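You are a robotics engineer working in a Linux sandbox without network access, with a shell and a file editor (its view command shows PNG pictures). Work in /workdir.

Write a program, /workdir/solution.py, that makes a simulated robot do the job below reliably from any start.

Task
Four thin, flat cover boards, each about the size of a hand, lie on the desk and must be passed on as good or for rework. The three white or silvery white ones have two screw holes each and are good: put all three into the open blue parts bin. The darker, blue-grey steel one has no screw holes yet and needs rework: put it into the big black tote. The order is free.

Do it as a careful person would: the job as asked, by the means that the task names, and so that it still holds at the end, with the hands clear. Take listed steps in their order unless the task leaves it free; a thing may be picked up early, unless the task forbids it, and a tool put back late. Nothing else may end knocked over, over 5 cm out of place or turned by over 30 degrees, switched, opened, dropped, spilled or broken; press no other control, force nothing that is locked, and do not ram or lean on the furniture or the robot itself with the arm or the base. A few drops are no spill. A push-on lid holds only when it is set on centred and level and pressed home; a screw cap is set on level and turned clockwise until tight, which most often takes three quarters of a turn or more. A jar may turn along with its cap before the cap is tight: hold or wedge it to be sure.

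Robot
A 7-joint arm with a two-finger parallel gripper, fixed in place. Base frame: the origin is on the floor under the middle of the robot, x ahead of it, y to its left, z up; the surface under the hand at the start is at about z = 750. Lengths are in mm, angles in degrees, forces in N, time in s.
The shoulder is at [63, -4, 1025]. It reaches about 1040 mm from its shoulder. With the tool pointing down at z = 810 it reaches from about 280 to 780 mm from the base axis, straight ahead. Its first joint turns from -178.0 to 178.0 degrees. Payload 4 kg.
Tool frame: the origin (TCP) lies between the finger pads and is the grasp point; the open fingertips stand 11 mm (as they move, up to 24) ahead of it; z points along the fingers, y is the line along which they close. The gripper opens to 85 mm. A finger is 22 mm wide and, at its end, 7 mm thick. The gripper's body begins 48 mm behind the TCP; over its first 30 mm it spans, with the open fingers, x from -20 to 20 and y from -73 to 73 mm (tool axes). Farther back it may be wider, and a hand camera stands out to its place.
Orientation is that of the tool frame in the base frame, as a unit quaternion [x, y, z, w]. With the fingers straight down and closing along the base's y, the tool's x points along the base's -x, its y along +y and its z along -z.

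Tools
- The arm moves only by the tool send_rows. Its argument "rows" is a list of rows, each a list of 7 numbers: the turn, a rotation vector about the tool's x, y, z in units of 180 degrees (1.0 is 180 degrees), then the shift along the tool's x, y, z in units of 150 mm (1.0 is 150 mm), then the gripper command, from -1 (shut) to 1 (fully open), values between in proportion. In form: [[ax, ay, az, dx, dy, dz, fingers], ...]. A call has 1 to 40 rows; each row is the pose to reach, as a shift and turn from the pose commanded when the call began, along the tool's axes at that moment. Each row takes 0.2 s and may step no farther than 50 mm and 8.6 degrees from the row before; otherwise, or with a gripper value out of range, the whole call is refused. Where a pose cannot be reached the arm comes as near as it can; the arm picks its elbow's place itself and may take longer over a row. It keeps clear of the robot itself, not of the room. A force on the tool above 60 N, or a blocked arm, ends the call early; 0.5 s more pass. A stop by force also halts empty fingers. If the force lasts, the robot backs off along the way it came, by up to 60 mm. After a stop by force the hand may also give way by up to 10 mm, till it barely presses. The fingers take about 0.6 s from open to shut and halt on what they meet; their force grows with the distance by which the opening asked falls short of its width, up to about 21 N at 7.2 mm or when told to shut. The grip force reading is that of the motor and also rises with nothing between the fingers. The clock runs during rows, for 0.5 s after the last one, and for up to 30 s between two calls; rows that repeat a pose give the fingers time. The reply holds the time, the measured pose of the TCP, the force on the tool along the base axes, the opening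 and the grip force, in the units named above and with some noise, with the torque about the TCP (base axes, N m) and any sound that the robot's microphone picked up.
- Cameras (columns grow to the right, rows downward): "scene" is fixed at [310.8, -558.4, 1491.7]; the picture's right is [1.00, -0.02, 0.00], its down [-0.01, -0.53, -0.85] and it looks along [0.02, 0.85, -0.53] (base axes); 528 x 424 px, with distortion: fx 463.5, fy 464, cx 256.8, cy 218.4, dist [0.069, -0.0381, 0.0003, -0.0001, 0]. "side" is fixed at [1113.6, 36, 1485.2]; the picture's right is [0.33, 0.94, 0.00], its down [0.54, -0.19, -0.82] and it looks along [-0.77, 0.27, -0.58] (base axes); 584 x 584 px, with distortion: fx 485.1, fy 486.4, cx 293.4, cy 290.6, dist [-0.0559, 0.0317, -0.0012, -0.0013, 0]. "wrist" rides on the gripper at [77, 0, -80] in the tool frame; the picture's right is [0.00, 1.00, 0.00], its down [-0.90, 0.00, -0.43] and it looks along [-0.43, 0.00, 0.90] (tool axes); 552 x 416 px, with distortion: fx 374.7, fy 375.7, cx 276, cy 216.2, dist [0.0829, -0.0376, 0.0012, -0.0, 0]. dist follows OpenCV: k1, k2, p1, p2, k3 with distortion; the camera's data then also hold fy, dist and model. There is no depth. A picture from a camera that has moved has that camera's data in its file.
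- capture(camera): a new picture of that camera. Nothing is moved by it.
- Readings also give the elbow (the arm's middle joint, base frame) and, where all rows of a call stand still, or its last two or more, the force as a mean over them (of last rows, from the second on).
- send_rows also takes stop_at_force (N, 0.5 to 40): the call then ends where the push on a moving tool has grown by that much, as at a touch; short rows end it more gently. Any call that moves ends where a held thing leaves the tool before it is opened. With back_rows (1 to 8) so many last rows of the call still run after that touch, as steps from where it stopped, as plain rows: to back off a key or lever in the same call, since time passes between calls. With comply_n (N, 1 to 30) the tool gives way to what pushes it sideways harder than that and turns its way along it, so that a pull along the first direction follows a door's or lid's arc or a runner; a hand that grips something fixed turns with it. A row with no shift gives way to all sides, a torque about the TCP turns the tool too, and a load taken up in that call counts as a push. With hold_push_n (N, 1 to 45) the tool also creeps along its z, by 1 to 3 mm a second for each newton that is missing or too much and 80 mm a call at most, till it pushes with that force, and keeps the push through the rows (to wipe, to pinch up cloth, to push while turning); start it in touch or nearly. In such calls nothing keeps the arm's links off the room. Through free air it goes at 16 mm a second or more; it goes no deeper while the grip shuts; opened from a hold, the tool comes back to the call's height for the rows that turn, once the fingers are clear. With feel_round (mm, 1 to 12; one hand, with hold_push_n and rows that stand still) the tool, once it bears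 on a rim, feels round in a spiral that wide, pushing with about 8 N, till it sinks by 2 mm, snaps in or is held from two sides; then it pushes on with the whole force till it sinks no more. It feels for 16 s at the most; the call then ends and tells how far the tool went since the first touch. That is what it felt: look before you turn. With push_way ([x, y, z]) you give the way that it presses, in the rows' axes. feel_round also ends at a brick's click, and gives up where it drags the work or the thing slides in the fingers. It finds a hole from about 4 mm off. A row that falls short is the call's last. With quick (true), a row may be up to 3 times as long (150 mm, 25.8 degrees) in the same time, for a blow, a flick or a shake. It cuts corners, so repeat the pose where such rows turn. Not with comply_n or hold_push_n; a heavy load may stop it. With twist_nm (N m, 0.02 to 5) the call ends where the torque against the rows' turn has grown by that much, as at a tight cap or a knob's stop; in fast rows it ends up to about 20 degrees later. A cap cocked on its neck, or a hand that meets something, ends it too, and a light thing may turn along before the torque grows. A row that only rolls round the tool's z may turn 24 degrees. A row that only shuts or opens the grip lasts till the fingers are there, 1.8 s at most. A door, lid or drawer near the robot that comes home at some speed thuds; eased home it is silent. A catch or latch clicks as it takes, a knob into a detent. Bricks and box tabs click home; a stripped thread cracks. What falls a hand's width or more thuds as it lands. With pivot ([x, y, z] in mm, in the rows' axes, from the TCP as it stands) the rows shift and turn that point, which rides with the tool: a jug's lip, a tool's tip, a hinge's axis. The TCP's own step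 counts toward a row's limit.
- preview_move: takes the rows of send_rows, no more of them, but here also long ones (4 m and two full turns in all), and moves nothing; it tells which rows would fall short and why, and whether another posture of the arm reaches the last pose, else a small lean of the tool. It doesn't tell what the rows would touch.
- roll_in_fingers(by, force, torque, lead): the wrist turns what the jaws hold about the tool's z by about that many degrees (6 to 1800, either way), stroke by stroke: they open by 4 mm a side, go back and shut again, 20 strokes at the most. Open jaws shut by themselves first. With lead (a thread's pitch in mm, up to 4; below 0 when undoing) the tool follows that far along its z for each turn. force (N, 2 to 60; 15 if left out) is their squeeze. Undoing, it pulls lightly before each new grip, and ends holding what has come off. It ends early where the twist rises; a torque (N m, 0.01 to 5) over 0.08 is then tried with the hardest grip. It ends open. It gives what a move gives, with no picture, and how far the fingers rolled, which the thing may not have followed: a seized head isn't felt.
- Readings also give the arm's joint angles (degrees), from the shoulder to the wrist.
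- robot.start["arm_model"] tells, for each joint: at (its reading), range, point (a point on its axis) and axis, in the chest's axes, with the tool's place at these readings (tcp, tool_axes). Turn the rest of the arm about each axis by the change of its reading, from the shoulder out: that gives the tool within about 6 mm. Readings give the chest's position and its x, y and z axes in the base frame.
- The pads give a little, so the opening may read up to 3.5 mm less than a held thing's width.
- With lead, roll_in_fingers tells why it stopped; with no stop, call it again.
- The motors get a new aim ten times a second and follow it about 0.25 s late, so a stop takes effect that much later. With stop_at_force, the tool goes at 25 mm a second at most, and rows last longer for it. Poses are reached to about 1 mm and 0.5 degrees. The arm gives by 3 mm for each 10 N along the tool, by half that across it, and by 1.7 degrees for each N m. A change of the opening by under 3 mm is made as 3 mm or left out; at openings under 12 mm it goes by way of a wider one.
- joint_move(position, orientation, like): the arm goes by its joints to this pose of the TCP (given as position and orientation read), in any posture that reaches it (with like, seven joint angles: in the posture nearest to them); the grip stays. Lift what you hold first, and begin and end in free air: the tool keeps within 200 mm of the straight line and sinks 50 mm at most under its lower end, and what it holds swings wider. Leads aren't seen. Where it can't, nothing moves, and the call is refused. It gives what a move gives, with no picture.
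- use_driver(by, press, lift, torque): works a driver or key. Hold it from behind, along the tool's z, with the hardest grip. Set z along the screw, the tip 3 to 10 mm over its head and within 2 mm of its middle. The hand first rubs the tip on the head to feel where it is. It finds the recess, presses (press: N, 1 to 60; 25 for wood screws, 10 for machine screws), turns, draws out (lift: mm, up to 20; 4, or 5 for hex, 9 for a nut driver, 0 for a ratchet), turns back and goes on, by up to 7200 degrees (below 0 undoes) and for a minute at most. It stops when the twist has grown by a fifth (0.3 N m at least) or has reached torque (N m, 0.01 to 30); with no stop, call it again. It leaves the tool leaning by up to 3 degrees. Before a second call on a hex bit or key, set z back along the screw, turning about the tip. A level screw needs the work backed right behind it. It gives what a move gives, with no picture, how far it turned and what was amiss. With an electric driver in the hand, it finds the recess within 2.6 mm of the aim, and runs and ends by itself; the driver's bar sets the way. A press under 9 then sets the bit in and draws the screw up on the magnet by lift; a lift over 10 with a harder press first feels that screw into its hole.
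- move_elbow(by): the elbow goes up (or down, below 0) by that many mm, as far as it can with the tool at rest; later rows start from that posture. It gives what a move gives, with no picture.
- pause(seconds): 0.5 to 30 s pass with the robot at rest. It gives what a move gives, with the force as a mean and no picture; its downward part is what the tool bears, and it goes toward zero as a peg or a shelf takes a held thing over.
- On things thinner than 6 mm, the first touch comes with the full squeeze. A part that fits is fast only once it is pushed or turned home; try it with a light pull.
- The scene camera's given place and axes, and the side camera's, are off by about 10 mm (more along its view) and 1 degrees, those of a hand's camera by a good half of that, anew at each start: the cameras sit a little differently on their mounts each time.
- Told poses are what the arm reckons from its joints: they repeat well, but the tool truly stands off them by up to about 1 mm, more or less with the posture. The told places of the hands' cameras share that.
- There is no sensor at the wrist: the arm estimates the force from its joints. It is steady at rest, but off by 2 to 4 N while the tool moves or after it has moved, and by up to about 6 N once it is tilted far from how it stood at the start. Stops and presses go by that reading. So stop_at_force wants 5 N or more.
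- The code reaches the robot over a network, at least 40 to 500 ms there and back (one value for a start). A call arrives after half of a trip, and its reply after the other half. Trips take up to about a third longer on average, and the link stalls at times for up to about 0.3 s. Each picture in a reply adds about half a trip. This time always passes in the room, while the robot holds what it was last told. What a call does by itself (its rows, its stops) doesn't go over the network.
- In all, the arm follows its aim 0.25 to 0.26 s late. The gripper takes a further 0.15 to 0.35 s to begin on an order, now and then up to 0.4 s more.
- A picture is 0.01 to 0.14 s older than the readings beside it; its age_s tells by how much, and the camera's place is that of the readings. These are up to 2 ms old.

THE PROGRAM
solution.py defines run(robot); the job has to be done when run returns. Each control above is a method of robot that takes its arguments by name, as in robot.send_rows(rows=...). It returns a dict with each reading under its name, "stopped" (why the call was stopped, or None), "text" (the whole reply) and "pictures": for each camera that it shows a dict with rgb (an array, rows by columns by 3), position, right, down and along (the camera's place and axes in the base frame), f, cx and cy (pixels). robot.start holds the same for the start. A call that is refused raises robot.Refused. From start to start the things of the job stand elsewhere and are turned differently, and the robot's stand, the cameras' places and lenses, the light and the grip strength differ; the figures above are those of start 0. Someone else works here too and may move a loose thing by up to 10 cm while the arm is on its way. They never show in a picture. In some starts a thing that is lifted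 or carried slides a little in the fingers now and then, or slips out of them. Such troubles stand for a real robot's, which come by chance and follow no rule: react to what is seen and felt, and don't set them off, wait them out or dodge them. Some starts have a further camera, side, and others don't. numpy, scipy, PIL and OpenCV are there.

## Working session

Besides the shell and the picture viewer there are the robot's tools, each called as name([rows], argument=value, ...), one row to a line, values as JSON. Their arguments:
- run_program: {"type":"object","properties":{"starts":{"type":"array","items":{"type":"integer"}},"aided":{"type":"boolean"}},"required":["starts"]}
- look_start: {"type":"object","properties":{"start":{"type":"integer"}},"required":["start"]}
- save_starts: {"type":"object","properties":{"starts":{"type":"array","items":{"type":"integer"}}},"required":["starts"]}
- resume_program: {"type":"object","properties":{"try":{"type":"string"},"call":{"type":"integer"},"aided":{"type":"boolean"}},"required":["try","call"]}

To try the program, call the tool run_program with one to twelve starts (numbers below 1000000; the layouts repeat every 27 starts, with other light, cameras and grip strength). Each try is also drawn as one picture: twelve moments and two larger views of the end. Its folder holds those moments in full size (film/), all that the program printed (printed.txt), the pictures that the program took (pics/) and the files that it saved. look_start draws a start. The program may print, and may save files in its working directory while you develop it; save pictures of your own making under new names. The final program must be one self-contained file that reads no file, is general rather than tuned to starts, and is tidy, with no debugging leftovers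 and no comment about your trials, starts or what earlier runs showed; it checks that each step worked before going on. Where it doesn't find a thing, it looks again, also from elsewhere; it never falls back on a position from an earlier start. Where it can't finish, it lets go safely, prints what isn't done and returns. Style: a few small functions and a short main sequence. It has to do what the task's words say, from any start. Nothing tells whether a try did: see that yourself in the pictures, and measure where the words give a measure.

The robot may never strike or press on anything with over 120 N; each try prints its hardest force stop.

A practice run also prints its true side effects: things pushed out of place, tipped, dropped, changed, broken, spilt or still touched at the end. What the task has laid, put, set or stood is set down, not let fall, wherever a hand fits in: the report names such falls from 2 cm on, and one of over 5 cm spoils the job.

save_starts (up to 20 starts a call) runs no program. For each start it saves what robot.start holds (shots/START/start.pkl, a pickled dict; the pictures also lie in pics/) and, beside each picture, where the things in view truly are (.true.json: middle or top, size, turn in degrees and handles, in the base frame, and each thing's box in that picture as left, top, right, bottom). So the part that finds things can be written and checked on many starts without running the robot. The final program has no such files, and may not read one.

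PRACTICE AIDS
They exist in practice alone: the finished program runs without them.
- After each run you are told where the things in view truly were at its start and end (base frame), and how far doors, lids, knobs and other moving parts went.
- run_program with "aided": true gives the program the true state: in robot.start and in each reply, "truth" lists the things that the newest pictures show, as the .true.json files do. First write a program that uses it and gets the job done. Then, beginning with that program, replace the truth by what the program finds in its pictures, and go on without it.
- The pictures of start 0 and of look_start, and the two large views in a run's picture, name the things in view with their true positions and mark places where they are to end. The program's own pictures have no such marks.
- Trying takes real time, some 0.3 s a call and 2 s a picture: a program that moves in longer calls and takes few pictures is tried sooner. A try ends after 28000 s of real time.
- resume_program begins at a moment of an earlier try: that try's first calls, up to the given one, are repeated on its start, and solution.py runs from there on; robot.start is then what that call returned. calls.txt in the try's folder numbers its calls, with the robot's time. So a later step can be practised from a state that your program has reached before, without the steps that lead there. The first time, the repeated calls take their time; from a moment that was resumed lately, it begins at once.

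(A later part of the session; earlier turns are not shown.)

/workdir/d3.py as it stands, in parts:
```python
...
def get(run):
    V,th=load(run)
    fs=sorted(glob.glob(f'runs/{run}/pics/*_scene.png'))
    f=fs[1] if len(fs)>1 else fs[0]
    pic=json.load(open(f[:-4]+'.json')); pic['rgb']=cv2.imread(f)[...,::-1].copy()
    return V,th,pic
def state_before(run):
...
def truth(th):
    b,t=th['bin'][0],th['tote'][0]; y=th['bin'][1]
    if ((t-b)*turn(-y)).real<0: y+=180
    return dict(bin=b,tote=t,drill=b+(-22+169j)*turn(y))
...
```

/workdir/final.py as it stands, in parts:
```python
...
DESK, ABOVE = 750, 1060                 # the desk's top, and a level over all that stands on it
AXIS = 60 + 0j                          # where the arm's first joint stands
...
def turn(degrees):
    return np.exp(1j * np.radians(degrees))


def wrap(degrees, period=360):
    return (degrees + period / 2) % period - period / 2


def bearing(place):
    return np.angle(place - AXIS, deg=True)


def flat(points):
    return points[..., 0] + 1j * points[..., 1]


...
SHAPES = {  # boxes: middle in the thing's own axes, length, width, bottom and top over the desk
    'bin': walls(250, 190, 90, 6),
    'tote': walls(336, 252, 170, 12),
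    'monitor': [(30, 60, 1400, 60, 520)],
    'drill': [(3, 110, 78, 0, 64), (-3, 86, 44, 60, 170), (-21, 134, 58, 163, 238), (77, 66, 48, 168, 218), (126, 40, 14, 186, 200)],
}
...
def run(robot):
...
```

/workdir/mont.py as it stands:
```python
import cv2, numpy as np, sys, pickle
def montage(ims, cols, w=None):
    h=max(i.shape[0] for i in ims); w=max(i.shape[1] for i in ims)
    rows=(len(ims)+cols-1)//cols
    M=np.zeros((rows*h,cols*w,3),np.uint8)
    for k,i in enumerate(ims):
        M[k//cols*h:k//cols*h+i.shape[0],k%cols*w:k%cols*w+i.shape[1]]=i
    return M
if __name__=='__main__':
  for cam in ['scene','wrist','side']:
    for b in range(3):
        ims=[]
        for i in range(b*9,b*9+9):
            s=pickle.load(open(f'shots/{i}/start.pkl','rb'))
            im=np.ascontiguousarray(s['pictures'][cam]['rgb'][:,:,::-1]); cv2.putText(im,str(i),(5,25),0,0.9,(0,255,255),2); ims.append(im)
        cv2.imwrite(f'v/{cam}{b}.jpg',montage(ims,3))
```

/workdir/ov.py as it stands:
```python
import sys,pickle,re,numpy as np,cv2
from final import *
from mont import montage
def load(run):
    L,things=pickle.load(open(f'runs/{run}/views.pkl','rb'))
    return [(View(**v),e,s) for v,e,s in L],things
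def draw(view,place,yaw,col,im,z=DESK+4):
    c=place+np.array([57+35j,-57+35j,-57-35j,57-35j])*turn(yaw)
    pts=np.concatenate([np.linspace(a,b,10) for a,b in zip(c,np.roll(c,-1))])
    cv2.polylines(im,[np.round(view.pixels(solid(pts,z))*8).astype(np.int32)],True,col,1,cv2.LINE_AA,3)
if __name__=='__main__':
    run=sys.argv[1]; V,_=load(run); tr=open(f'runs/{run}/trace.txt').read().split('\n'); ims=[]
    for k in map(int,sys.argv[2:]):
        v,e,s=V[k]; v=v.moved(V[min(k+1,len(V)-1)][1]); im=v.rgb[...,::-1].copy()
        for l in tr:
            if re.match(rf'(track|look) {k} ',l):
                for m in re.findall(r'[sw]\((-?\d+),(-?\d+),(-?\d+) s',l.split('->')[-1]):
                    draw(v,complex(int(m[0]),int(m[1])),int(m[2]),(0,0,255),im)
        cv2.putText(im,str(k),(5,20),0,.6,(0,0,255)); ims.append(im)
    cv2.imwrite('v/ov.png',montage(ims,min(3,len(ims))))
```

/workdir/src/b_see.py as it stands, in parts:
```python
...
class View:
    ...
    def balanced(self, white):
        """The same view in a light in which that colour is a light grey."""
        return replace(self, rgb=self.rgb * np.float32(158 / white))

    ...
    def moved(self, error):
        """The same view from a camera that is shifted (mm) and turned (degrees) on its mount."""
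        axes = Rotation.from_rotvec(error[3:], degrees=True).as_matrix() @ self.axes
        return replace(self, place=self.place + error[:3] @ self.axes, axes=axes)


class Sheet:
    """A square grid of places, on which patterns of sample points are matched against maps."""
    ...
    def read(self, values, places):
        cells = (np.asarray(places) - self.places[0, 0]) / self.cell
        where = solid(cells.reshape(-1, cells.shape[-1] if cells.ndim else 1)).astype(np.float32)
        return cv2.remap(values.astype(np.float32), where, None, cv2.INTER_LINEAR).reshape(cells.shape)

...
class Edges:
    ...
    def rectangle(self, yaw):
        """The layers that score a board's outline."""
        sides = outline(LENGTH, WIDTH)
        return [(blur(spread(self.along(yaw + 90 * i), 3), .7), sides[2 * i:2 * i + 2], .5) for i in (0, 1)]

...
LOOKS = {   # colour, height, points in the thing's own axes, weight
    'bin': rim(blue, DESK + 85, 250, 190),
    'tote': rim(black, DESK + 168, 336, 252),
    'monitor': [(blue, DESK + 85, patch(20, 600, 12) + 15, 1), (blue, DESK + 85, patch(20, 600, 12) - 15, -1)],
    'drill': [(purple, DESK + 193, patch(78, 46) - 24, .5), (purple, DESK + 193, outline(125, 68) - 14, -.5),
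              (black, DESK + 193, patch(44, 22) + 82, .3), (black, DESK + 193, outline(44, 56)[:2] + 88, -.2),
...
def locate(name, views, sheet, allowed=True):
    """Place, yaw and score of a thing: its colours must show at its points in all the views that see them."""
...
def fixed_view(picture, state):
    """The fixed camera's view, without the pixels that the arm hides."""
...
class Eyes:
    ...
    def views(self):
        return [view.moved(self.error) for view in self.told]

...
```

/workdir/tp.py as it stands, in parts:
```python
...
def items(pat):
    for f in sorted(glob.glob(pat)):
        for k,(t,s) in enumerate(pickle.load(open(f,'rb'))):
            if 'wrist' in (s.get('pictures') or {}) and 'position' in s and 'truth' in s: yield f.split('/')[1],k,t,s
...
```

View /workdir/v/ov.png

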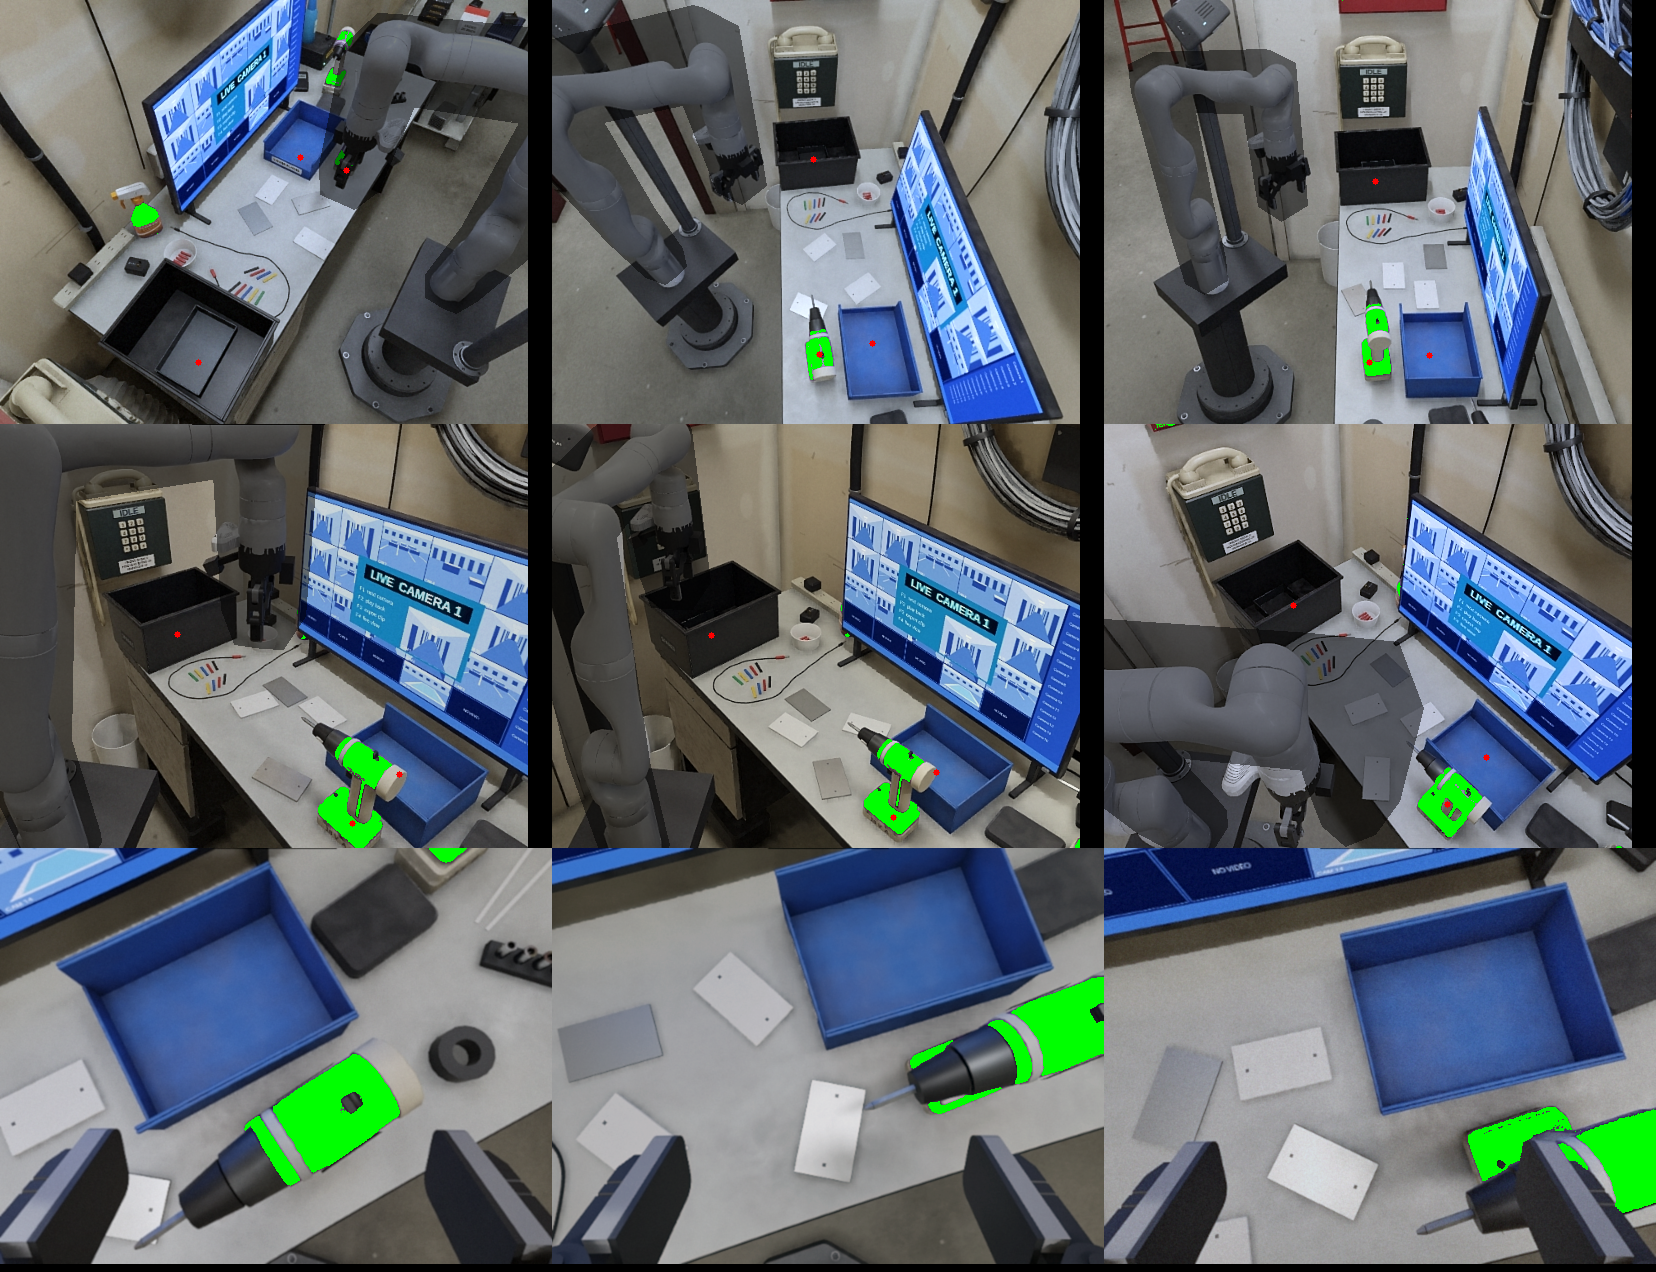

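```bash
cd /workdir; cat > d4.py <<'E'
from d3 import *
import time
runs=[f.split('/')[1] for f in sorted(glob.glob('runs/*/views.pkl'))]
seen={}
for r in runs: seen[r.split('_')[1]]=r
def one(run):
    V,th,pic=get(run)
    if not th or len(V)<8: return
    fixed=fixed_view(pic,state_before(run)); T=truth(th)
    ahead = bearing(flat(fixed.place + fixed.axes[2] * (DESK - fixed.place[2]) / fixed.axes[2, 2]))
    wide=Sheet(AXIS + 400 * turn(ahead), 800, 6)
    vs=[v.balanced(np.median([x[0].desk for x in V[:k+1]],0)) for k,(v,e,s) in enumerate(V[:10])]
    out=run[4:].ljust(10)
    for name in ('drill','bin','tote'):
        al=(abs(wrap(bearing(wide.places) - ahead)) < 80)&(abs(wide.places-AXIS)<(730 if name=='drill' else 900))
        p,y,s=locate(name,[fixed]+[v.moved(V[3][1]) for v in vs[:3]],wide,al)
        p2,y2,s2=locate(name,[fixed]+[v.moved(V[3][1]) for v in vs[:3]],wide,al&(abs(wide.places-T[name])>170))
        out+=f' | {name} e{abs(p-T[name]):3.0f} s{s:.2f} next {s2:.2f}'
    n=[int(l.split()[1]) for l in open(f'runs/{run}/trace.txt').read().split('\nsurvey')[0].split('\n') if l.startswith('look')][-1]+1
    vs=[v.balanced(np.median([x[0].desk for x in V[:k+1]],0)).moved(V[n][1]) for k,(v,e,s) in enumerate(V[:n])]
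    out+=' ||'
    for name in ('drill','bin','tote'):
        p,y,s=locate(name,vs,Sheet(T[name],260,3)); d=(p-T[name])*turn(-y)
        out+=f' e{d.real:3.0f},{d.imag:3.0f} y{wrap(y-th["bin"][1],180):4.1f} s{s:.2f}'
    return out
from multiprocessing import Pool
cv2.setNumThreads(1)
with Pool(2) as P:
    for o in P.imap(one,seen.values()):
        if o: print(o,flush=True)
E
timeout 570 python d4.py
```

```text
start7     | drill e 11 s0.35 next 0.18 | bin e 22 s0.40 next 0.13 | tote e 28 s0.41 next 0.19 || e -1,  0 y 7.2 s0.57 e -1, -1 y 0.6 s0.63 e -0,  0 y-86.2 s0.67
start8     | drill e 13 s0.46 next 0.17 | bin e  7 s0.58 next 0.34 | tote e 15 s0.35 next 0.17 || e  1,  4 y 5.3 s0.58 e -0,  1 y-0.3 s0.65 e -0,  0 y-87.3 s0.66
start21    | drill e 21 s0.42 next 0.21 | bin e 32 s0.48 next 0.22 | tote e 17 s0.42 next 0.22 || e  1,  5 y 5.4 s0.61 e  1,  3 y 0.5 s0.61 e -0, -0 y-86.8 s0.69
start110   | drill e  7 s0.39 next 0.20 | bin e  6 s0.41 next 0.14 | tote e 40 s0.40 next 0.26 || e  1,  3 y 6.4 s0.57 e -1,  1 y 0.5 s0.64 e  0, -0 y-86.7 s0.64
start111   | drill e  9 s0.42 next 0.19 | bin e 29 s0.40 next 0.13 | tote e 38 s0.41 next 0.23 || e  0,  0 y 6.0 s0.57 e -0,  2 y 0.0 s0.60 e -0, -0 y-86.1 s0.65
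start121   | drill e 13 s0.49 next 0.19 | bin e  3 s0.42 next 0.30 | tote e 23 s0.35 next 0.18 || e  3,  2 y 5.8 s0.63 e -1,  0 y 0.0 s0.66 e -0,  0 y-87.1 s0.63
start123   | drill e 18 s0.46 next 0.20 | bin e  4 s0.50 next 0.24 | tote e 32 s0.34 next 0.20 || e 17,  1 y 3.9 s0.60 e -2,  0 y-0.1 s0.65 e  0,  0 y-87.4 s0.64
start125   | drill e109 s0.33 next 0.25 | bin e  7 s0.56 next 0.14 | tote e 53 s0.28 next 0.17 || e  3,  2 y 4.6 s0.58 e  0, -0 y 0.0 s0.62 e -0,  0 y-87.5 s0.63
start134   | drill e 17 s0.42 next 0.20 | bin e 20 s0.49 next 0.25 | tote e  5 s0.46 next 0.19 || e -0,  1 y 5.9 s0.61 e  1, -1 y 0.5 s0.62 e  0, -0 y-86.6 s0.68
start135   | drill e 23 s0.38 next 0.20 | bin e 17 s0.49 next 0.13 | tote e  7 s0.50 next 0.25 || e  1,  2 y 5.7 s0.63 e -0,  1 y-0.2 s0.63 e  0,  0 y-87.2 s0.67
start136   | drill e 40 s0.43 next 0.17 | bin e  5 s0.63 next 0.34 | tote e 26 s0.46 next 0.17 || e  2,  2 y 6.1 s0.60 e -0, -0 y 0.3 s0.63 e  1, -0 y-87.2 s0.64
start139   | drill e 21 s0.37 next 0.18 | bin e  6 s0.61 next 0.18 | tote e  7 s0.51 next 0.17 || e  2,  1 y 5.2 s0.57 e  1, -0 y 0.0 s0.61 e -0, -0 y-86.9 s0.65
start140   | drill e 28 s0.41 next 0.20 | bin e  4 s0.57 next 0.26 | tote e  6 s0.38 next 0.17 || e  0,  1 y 6.3 s0.62 e  0, -1 y 0.4 s0.62 e  0,  0 y-86.2 s0.64multiprocessing.pool.RemoteTraceback: 
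"""
Traceback (most recent call last):
  File "/workdir/d4.py", line 7, in one
    V,th,pic=get(run)
             ~~~^^^^^
  File "/workdir/d3.py", line 10, in get
    f=fs[1] if len(fs)>1 else fs[0]
                              ~~^^^
IndexError: list index out of range
"""

The above exception was the direct cause of the following exception:

Traceback (most recent call last):
  File "/workdir/d4.py", line 29, in <module>
    for o in P.imap(one,seen.values()):
             ~~~~~~^^^^^^^^^^^^^^^^^^^
IndexError: list index out of range
```

```bash
cd /workdir; sed -i 's/^for r in runs: seen.*/for r in runs:\n    if r>="021" and glob.glob(f"runs\/{r}\/pics\/*_scene.png"): seen[r.split("_")[1]]=r/' d4.py; timeout 575 python d4.py
```

```text
start141   | drill e  3 s0.33 next 0.19 | bin e 22 s0.40 next 0.13 | tote e 55 s0.33 next 0.21 || e 16,  2 y 4.5 s0.58 e  0,  0 y-0.2 s0.63 e -0,  0 y-87.3 s0.63
start280   | drill e 46 s0.43 next 0.20 | bin e 17 s0.64 next 0.31 | tote e 62 s0.44 next 0.20 || e  4,  7 y 4.7 s0.62 e  0,  7 y-1.0 s0.61 e  0, -1 y-88.2 s0.54
start284   | drill e 27 s0.44 next 0.21 | bin e 13 s0.49 next 0.16 | tote e 37 s0.40 next 0.18 || e  3,  6 y 4.5 s0.58 e  0, -0 y 0.2 s0.60 e -0,  0 y-86.3 s0.56
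start286   | drill e 28 s0.33 next 0.18 | bin e 21 s0.49 next 0.24 | tote e  5 s0.37 next 0.14 || e  1, -0 y 6.1 s0.61 e -0, -0 y 0.3 s0.66 e -0,  1 y-86.4 s0.57
start288   | drill e 21 s0.42 next 0.16 | bin e  7 s0.61 next 0.18 | tote e  4 s0.49 next 0.17 || e  3,  2 y 5.2 s0.62 e  1,  0 y 0.0 s0.66 e -1, -0 y88.5 s0.67
start289   | drill e 14 s0.41 next 0.20 | bin e  5 s0.46 next 0.23 | tote e  8 s0.45 next 0.18 || e  3,  2 y 5.6 s0.63 e  1, -0 y-0.2 s0.65 e  0,  1 y-86.5 s0.64
start290   | drill e  4 s0.43 next 0.36 | bin e  3 s0.52 next 0.28 | tote e 21 s0.26 next 0.23 || e  3,  5 y 5.3 s0.60 e -1, -1 y 0.3 s0.65 e -0,  0 y-87.1 s0.63
start292   | drill e 15 s0.49 next 0.25 | bin e  9 s0.53 next 0.17 | tote e 60 s0.29 next 0.25 || e  1,  4 y 5.7 s0.64 e  0, -0 y 0.2 s0.62 e  0,  0 y-86.3 s0.65
start293   | drill e 25 s0.40 next 0.20 | bin e 26 s0.39 next 0.16 | tote e 17 s0.32 next 0.28 || e  2,  2 y 5.2 s0.64 e  0,  0 y-0.4 s0.62 e -0,  1 y-87.4 s0.54
start294   | drill e 13 s0.43 next 0.21 | bin e 13 s0.47 next 0.13 | tote e  6 s0.43 next 0.18 || e  1,  2 y 6.7 s0.58 e -1,  3 y-0.1 s0.61 e -0,  0 y-86.5 s0.63
start295   | drill e 27 s0.39 next 0.19 | bin e 32 s0.46 next 0.09 | tote e  4 s0.45 next 0.27 || e  3,  3 y 4.5 s0.64 e  1,  1 y 0.0 s0.59 e -1,  0 y-87.0 s0.58
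start1000  | drill e 14 s0.44 next 0.18 | bin e 13 s0.51 next 0.21 | tote e  7 s0.53 next 0.20 || e  2,  4 y 5.7 s0.61 e -1, -1 y 0.1 s0.64 e  0, -0 y-86.7 s0.65
start1001  | drill e 25 s0.29 next 0.19 | bin e 23 s0.46 next 0.15 | tote e 50 s0.31 next 0.17 || e  3,  2 y 5.1 s0.57 e -0, -1 y 0.1 s0.62 e -0, -0 y-87.7 s0.61
start1002  | drill e 14 s0.33 next 0.20 | bin e 22 s0.42 next 0.19 | tote e 20 s0.48 next 0.21 || e -0,  2 y 5.9 s0.59 e -0, -1 y 0.6 s0.62 e  0,  0 y-86.9 s0.60
start1003  | drill e 23 s0.48 next 0.25 | bin e 32 s0.42 next 0.18 | tote e 82 s0.27 next 0.22 || e  1,  5 y 5.5 s0.59 e -0, -0 y-0.4 s0.64 e -0,  0 y-86.6 s0.71
start1004  | drill e 29 s0.38 next 0.20 | bin e 10 s0.52 next 0.14 | tote e 20 s0.45 next 0.23 || e  5,  3 y 5.6 s0.60 e  0, -1 y 0.2 s0.60 e -0,  0 y-86.8 s0.62
start1005  | drill e 33 s0.47 next 0.20 | bin e 15 s0.51 next 0.18 | tote e 34 s0.26 next 0.19 || e  1,  4 y 5.3 s0.60 e -1,  0 y 0.1 s0.64 e  0, -0 y-86.7 s0.71
start1006  | drill e  6 s0.39 next 0.18 | bin e 19 s0.46 next 0.16 | tote e 36 s0.37 next 0.21 || e  2,  2 y 5.5 s0.57 e  1,  1 y-0.5 s0.62 e  0,  0 y-87.1 s0.64
start2005  | drill e 16 s0.33 next 0.19 | bin e 50 s0.43 next 0.15 | tote e 18 s0.42 next 0.20 || e  1,  3 y 6.2 s0.63 e -0, -1 y 0.6 s0.63 e  1,  1 y-86.4 s0.64
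start2006  | drill e 42 s0.48 next 0.24 | bin e 34 s0.32 next 0.25 | tote e 24 s0.24 next 0.19 || e 18,  3 y 4.5 s0.61 e  0,  1 y-0.5 s0.65 e -0,  0 y-87.3 s0.64
start2007  | drill e 14 s0.39 next 0.20 | bin e 46 s0.51 next 0.28 | tote e 44 s0.39 next 0.22 || e  2,  4 y 5.2 s0.60 e -0,  1 y-0.2 s0.64 e -0,  1 y-87.0 s0.61
start2008  | drill e 27 s0.38 next 0.20 | bin e 56 s0.40 next 0.23 | tote e 68 s0.40 next 0.16 || e  1,  2 y 5.7 s0.64 e -1,  0 y 0.0 s0.61 e  0,  0 y-86.7 s0.66
start2009  | drill e 34 s0.45 next 0.23 | bin e  8 s0.40 next 0.27 | tote e  6 s0.40 next 0.18 || e  4,  4 y 5.7 s0.59 e  0,  1 y-0.3 s0.66 e  0, -0 y-87.2 s0.68
start2010  | drill e 16 s0.38 next 0.19 | bin e 33 s0.44 next 0.15 | tote e 56 s0.39 next 0.20 || e  3,  7 y 6.4 s0.52 e  2,  3 y-0.1 s0.61 e -1, -1 y-86.6 s0.58
start2011  | drill e 35 s0.51 next 0.26 | bin e 13 s0.48 next 0.22 | tote e 13 s0.27 next 0.20 || e -4,  0 y 2.6 s0.57 e-10, -0 y-0.1 s0.57 e -0,  1 y-90.0 s0.55
start2012  | drill e 20 s0.39 next 0.19 | bin e 27 s0.55 next 0.18 | tote e  4 s0.49 next 0.22 || e  5, 11 y 5.0 s0.60 e  1,  0 y 0.1 s0.61 e  0,  0 y-86.6 s0.58
start2013  | drill e 26 s0.39 next 0.20 | bin e 22 s0.47 next 0.32 | tote e  8 s0.40 next 0.17 || e  3,  3 y 5.0 s0.62 e  1,  0 y-0.2 s0.61 e -0,  1 y-87.0 s0.59
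start2014  | drill e 49 s0.41 next 0.20 | bin e  5 s0.59 next 0.34 | tote e 40 s0.35 next 0.15 || e  1,  1 y 6.5 s0.58 e -0,  1 y-0.3 s0.65 e -2,  2 y-88.7 s0.46
```

```bash
cd /workdir; cat > d5.py <<'E'
from d3 import *
ims=[]
for run in ['025_start2006','016_start123','021_start141','025_start2012']:
    V,th=load(run); T=truth(th)
    n=[int(l.split()[1]) for l in open(f'runs/{run}/trace.txt').read().split('\nsurvey')[0].split('\n') if l.startswith('look')][-1]+1
    vs=[v.balanced(np.median([x[0].desk for x in V[:k+1]],0)).moved(V[n][1]) for k,(v,e,s) in enumerate(V[:n])]
    sh=Sheet(T['drill'],180,1); p,y,s=locate('drill',vs,Sheet(T['drill'],260,3)); print(run,n,T['drill'],th['drill'],p,y,s)
    row=[]
    for colour,z in ((purple,DESK+193),(black,DESK+193),(purple,DESK+55)):
        laid=[v.laid(sh,z) for v in vs]
        share=sum(colour(rgb)&seen for rgb,seen in laid)/(sum(seen for _,seen in laid)+.2)
        im=cv2.cvtColor((share**2*255).astype(np.uint8),cv2.COLOR_GRAY2BGR)
        for c,zz,pts,w in LOOKS['drill']:
            if (c,zz)==(colour,z):
                for q in (p+pts.ravel()*turn(y)-sh.places[0,0]): cv2.circle(im,(int(q.real),int(q.imag)),1,(0,255,0) if w>0 else (0,0,255),-1)
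        ims.append(im)
    ims.append(vs[3].laid(sh,DESK+193)[0].clip(0,255).astype(np.uint8)[...,::-1])
cv2.imwrite('v/ov.png',montage(ims,4))
E
python d5.py
```

```text
025_start2006 8 (586.5520502374104+128.22423276191608j) (np.complex128(582.2246755174544+127.69363985578723j), np.float64(140.6)) (570.6020502374104+137.32423276191608j) 139.7 0.6128191351890564
016_start123 8 (587.2167021115572+129.2275371649308j) (np.complex128(583.7414077063943+130.76601351416855j), np.float64(140.6)) (573.8167021115572+139.3775371649308j) 139.5 0.5985612636528843
021_start141 8 (622.5740262802632+162.72612366716226j) (np.complex128(618.9395281357362+162.06986135481324j), np.float64(139.9)) (608.8740262802633+171.22612366716226j) 139.3 0.5806998353958129
025_start2012 8 (595.2300995088432+202.01565249679544j) (np.complex128(583.0027247888872+196.18505959066658j), np.float64(139.0)) (584.5300995088433+197.01565249679544j) 140.2 0.5959975197979075
```

View /workdir/v/ov.png

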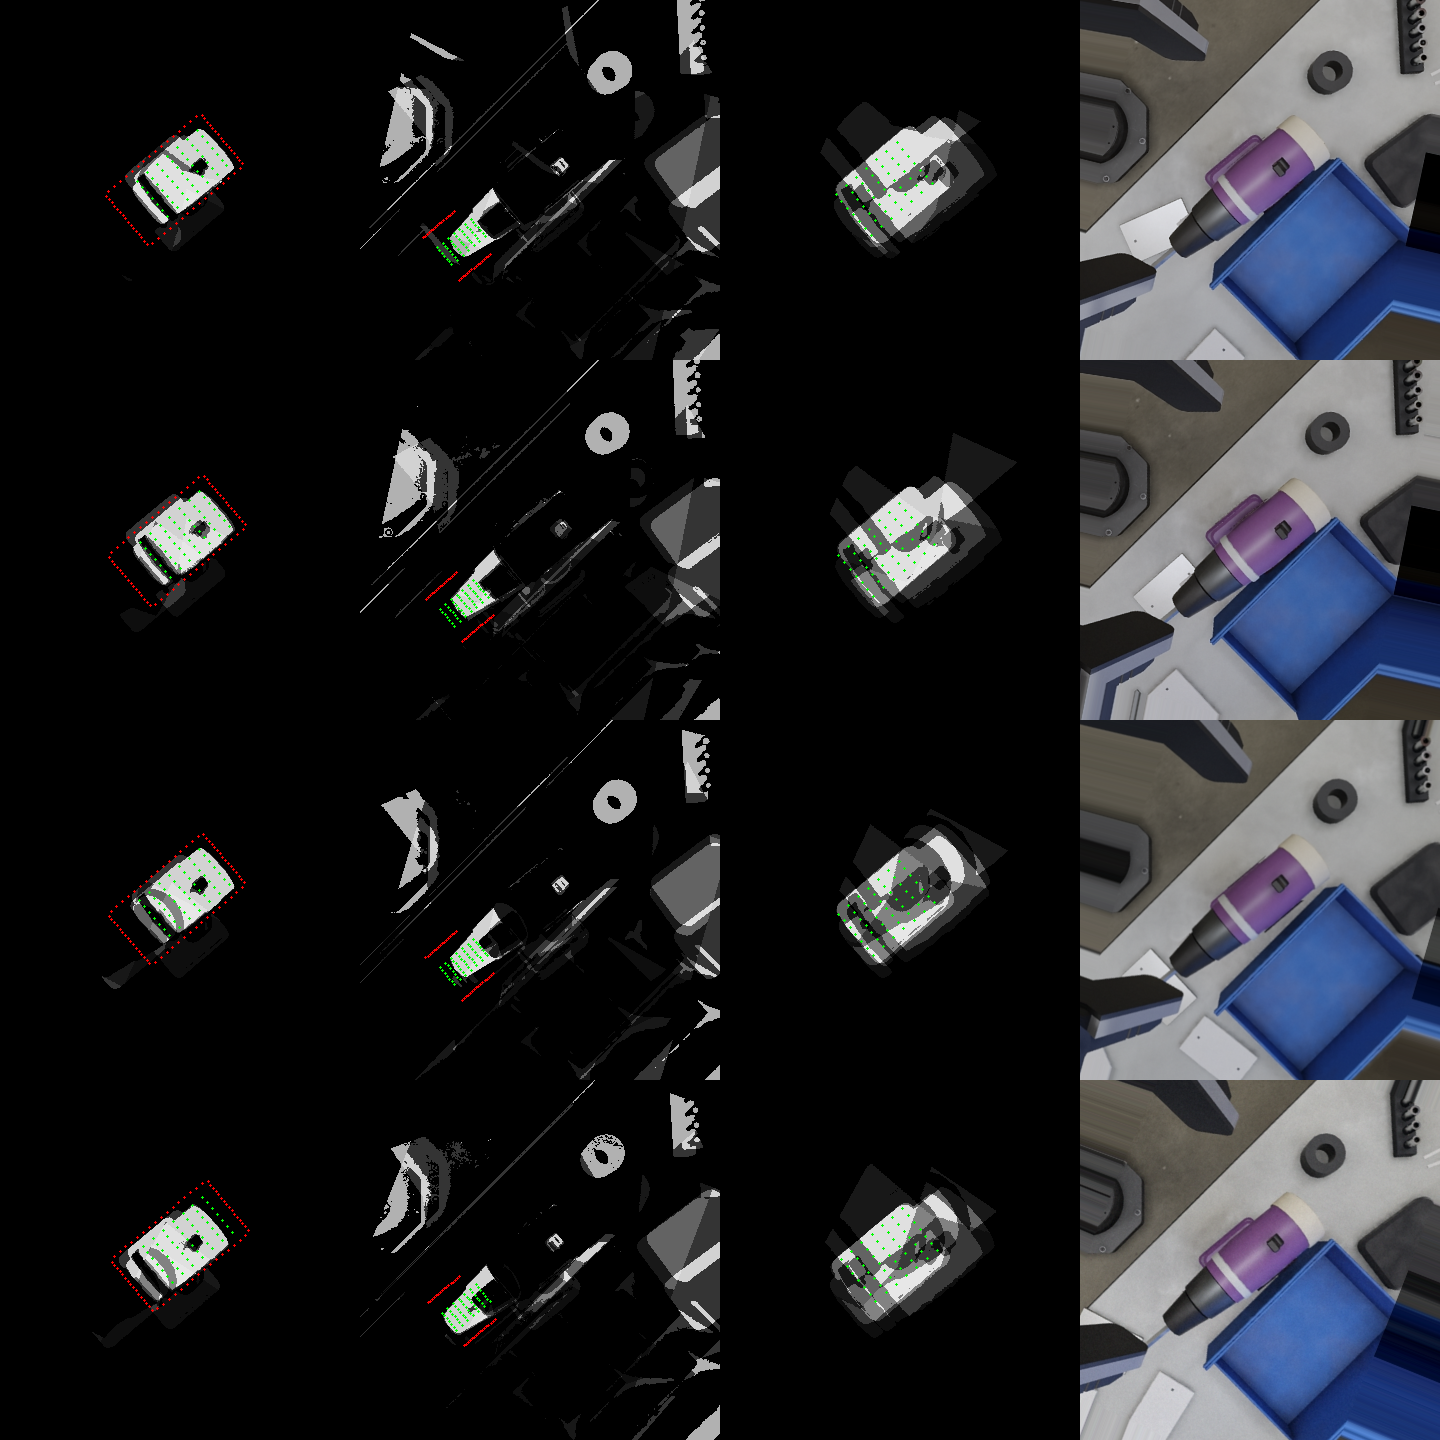

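```bash
cd /workdir; cat > d6.py <<'E'
from d3 import *
runs=[f.split('/')[1] for f in sorted(glob.glob('runs/02[1-5]*/views.pkl'))]
acc={};cnt=0; rgbacc=0
for run in runs[::2]:
    V,th=load(run)
    if not th or 'drill' not in th or run.endswith('2011'): continue
    p,y=th['drill']
    n=[int(l.split()[1]) for l in open(f'runs/{run}/trace.txt').read().split('\nsurvey')[0].split('\n') if l.startswith('look')][-1]+1
    vs=[v.balanced(np.median([x[0].desk for x in V[:k+1]],0)).moved(V[n][1]) for k,(v,e,s) in enumerate(V[:n])]
    T=truth(th); d=(p-T['drill'])*turn(-y); print(run,np.round(d))
    sh=Sheet(0j,180,1); sh.places=p+sh.places*turn(y)
    for colour,z in ((purple,DESK+193),(black,DESK+193),(purple,DESK+55)):
        laid=[v.laid(sh,z) for v in vs]
        share=sum(colour(rgb)&seen for rgb,seen in laid)/(sum(seen for _,seen in laid)+.2)
        acc[colour,z]=acc.get((colour,z),0)+share**2
    rgbacc=rgbacc+vs[3].laid(sh,DESK+193)[0]
    cnt+=1
ims=[]
for (colour,z),m in list(acc.items())+[((None,None),None)]:
    im=cv2.cvtColor((m/cnt*255).astype(np.uint8),cv2.COLOR_GRAY2BGR) if colour else (rgbacc/cnt).clip(0,255).astype(np.uint8)[...,::-1].copy()
    im=cv2.resize(im,None,fx=2,fy=2)
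    for k in range(-150,151,50): cv2.line(im,(360+2*k,0),(360+2*k,720),(80,40,0)); cv2.line(im,(0,360+2*k),(720,360+2*k),(80,40,0))
    for c,zz,pts,w in LOOKS['drill']:
        if (c,zz)==(colour,z):
            for q in 2*pts.ravel()+360+360j: cv2.circle(im,(int(q.real),int(q.imag)),2,(0,255,0) if w>0 else (0,0,255),-1)
    if not colour:
        for mid,l,w,b,t in SHAPES['drill'][2:]: cv2.rectangle(im,(int(360+2*mid-l),360-w),(int(360+2*mid+l),360+w),(0,255,255))
    ims.append(im[160:560])
cv2.imwrite('v/ov.png',montage(ims,2))
E
python d6.py | tr '\n' ' '
```

```text
021_start141 (2+3j) 021_start284 (3+7j) 021_start288 (3+2j) 022_start280 (5+6j) 022_start292 (1+3j) 022_start294 (1+2j) 023_start1000 (3+4j) 023_start1002 1j 023_start1004 (5+4j) 023_start1006 (2+2j) Traceback (most recent call last):
  File "/workdir/d6.py", line 8, in <module>
    n=[int(l.split()[1]) for l in open(f'runs/{run}/trace.txt').read().split('\nsurvey')[0].split('\n') if l.startswith('look')][-1]+1
      ~~~~~~~~~~~~~~~~~~~~~~~~~~~~~~~~~~~~~~~~~~~~~~~~~~~~~~~~~~~~~~~~~~~~~~~~~~~~~~~~~~~~~~~~~~~~~~~~~~~~~~~~~~~~~~~~~~~~~~~~~~^^^^
IndexError: list index out of range
```

View /workdir/v/ov.png

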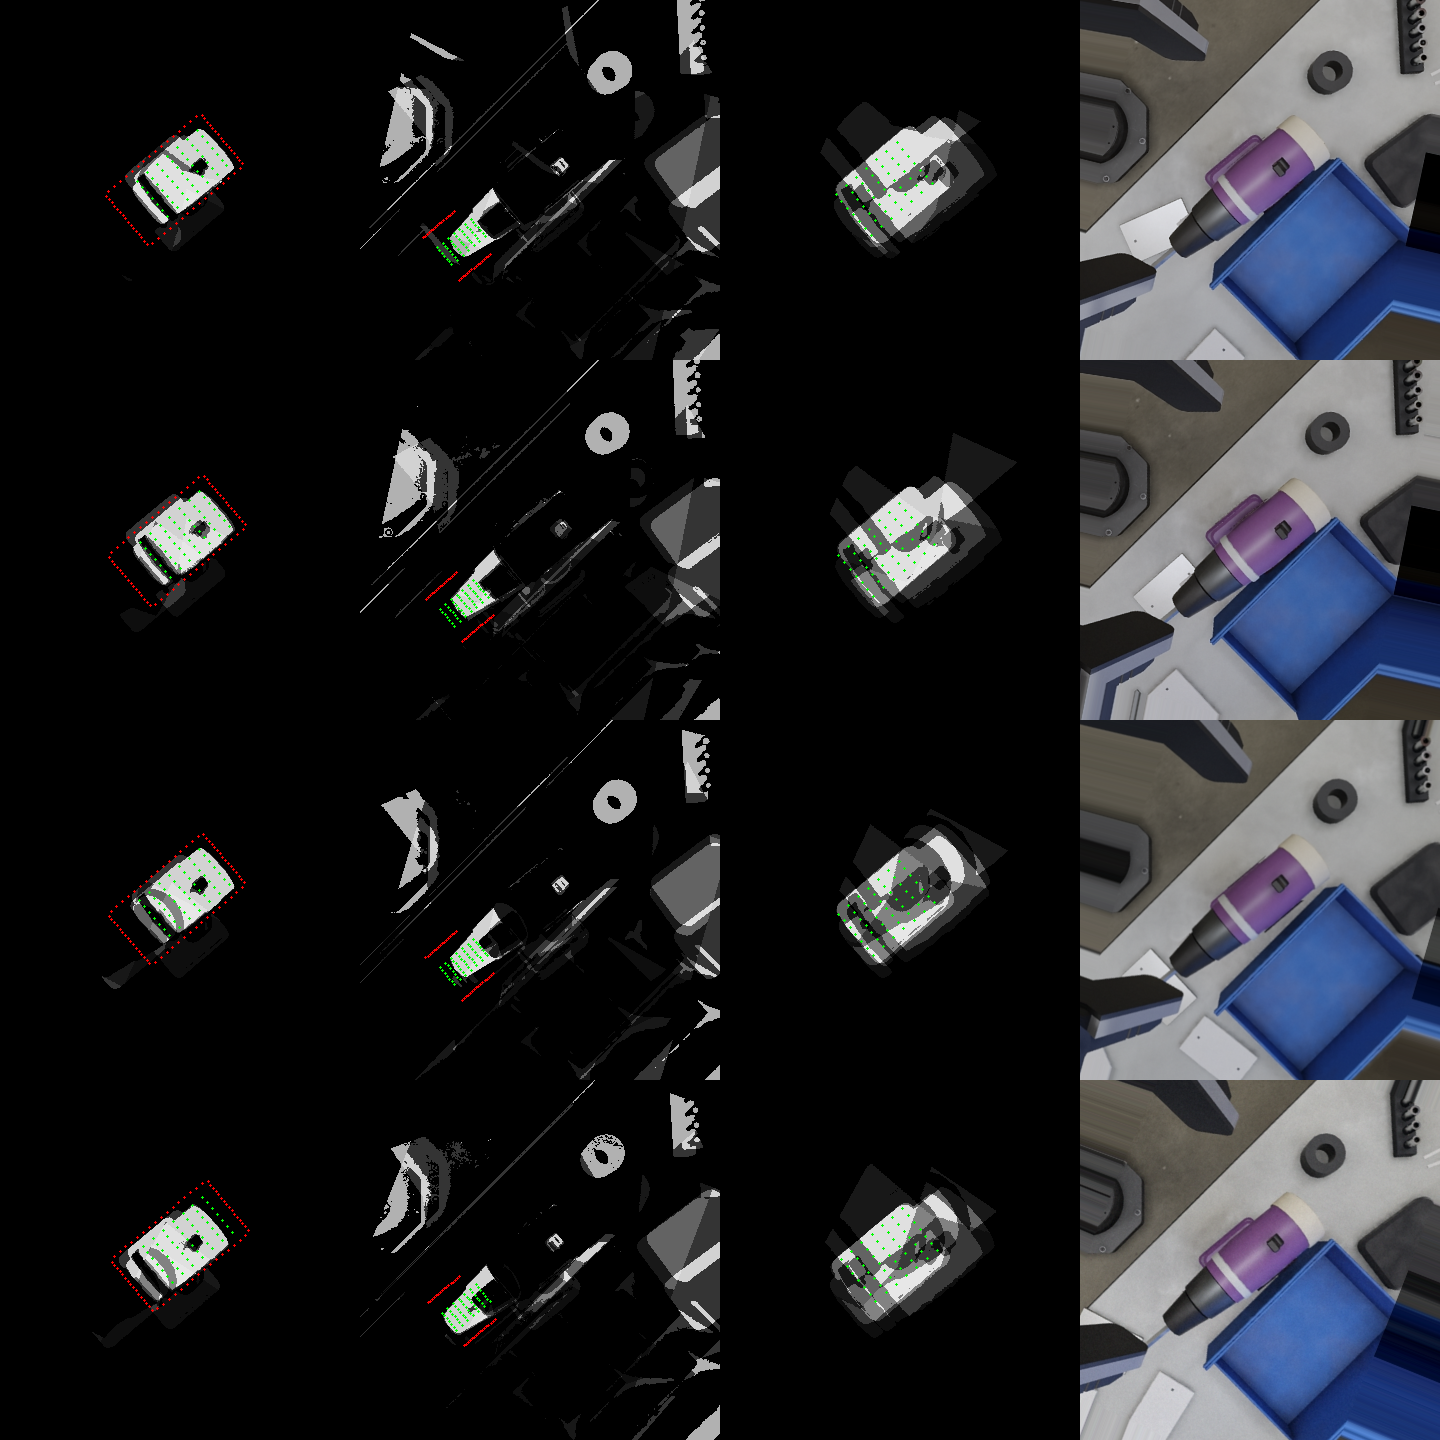

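```bash
cd /workdir; sed -i "s/^for run in runs\[::2\]:/for run in [r for r in runs if not r.startswith('024')][::2]:/" d6.py; python d6.py | tr '\n' ' '
```

```text
021_start141 (2+3j) 021_start284 (3+7j) 021_start288 (3+2j) 022_start280 (5+6j) 022_start292 (1+3j) 022_start294 (1+2j) 023_start1000 (3+4j) 023_start1002 1j 023_start1004 (5+4j) 023_start1006 (2+2j) 025_start2005 (-2+23j) 025_start2007 (3+4j) 025_start2009 (3+3j) 025_start2013 (4+3j) 
```

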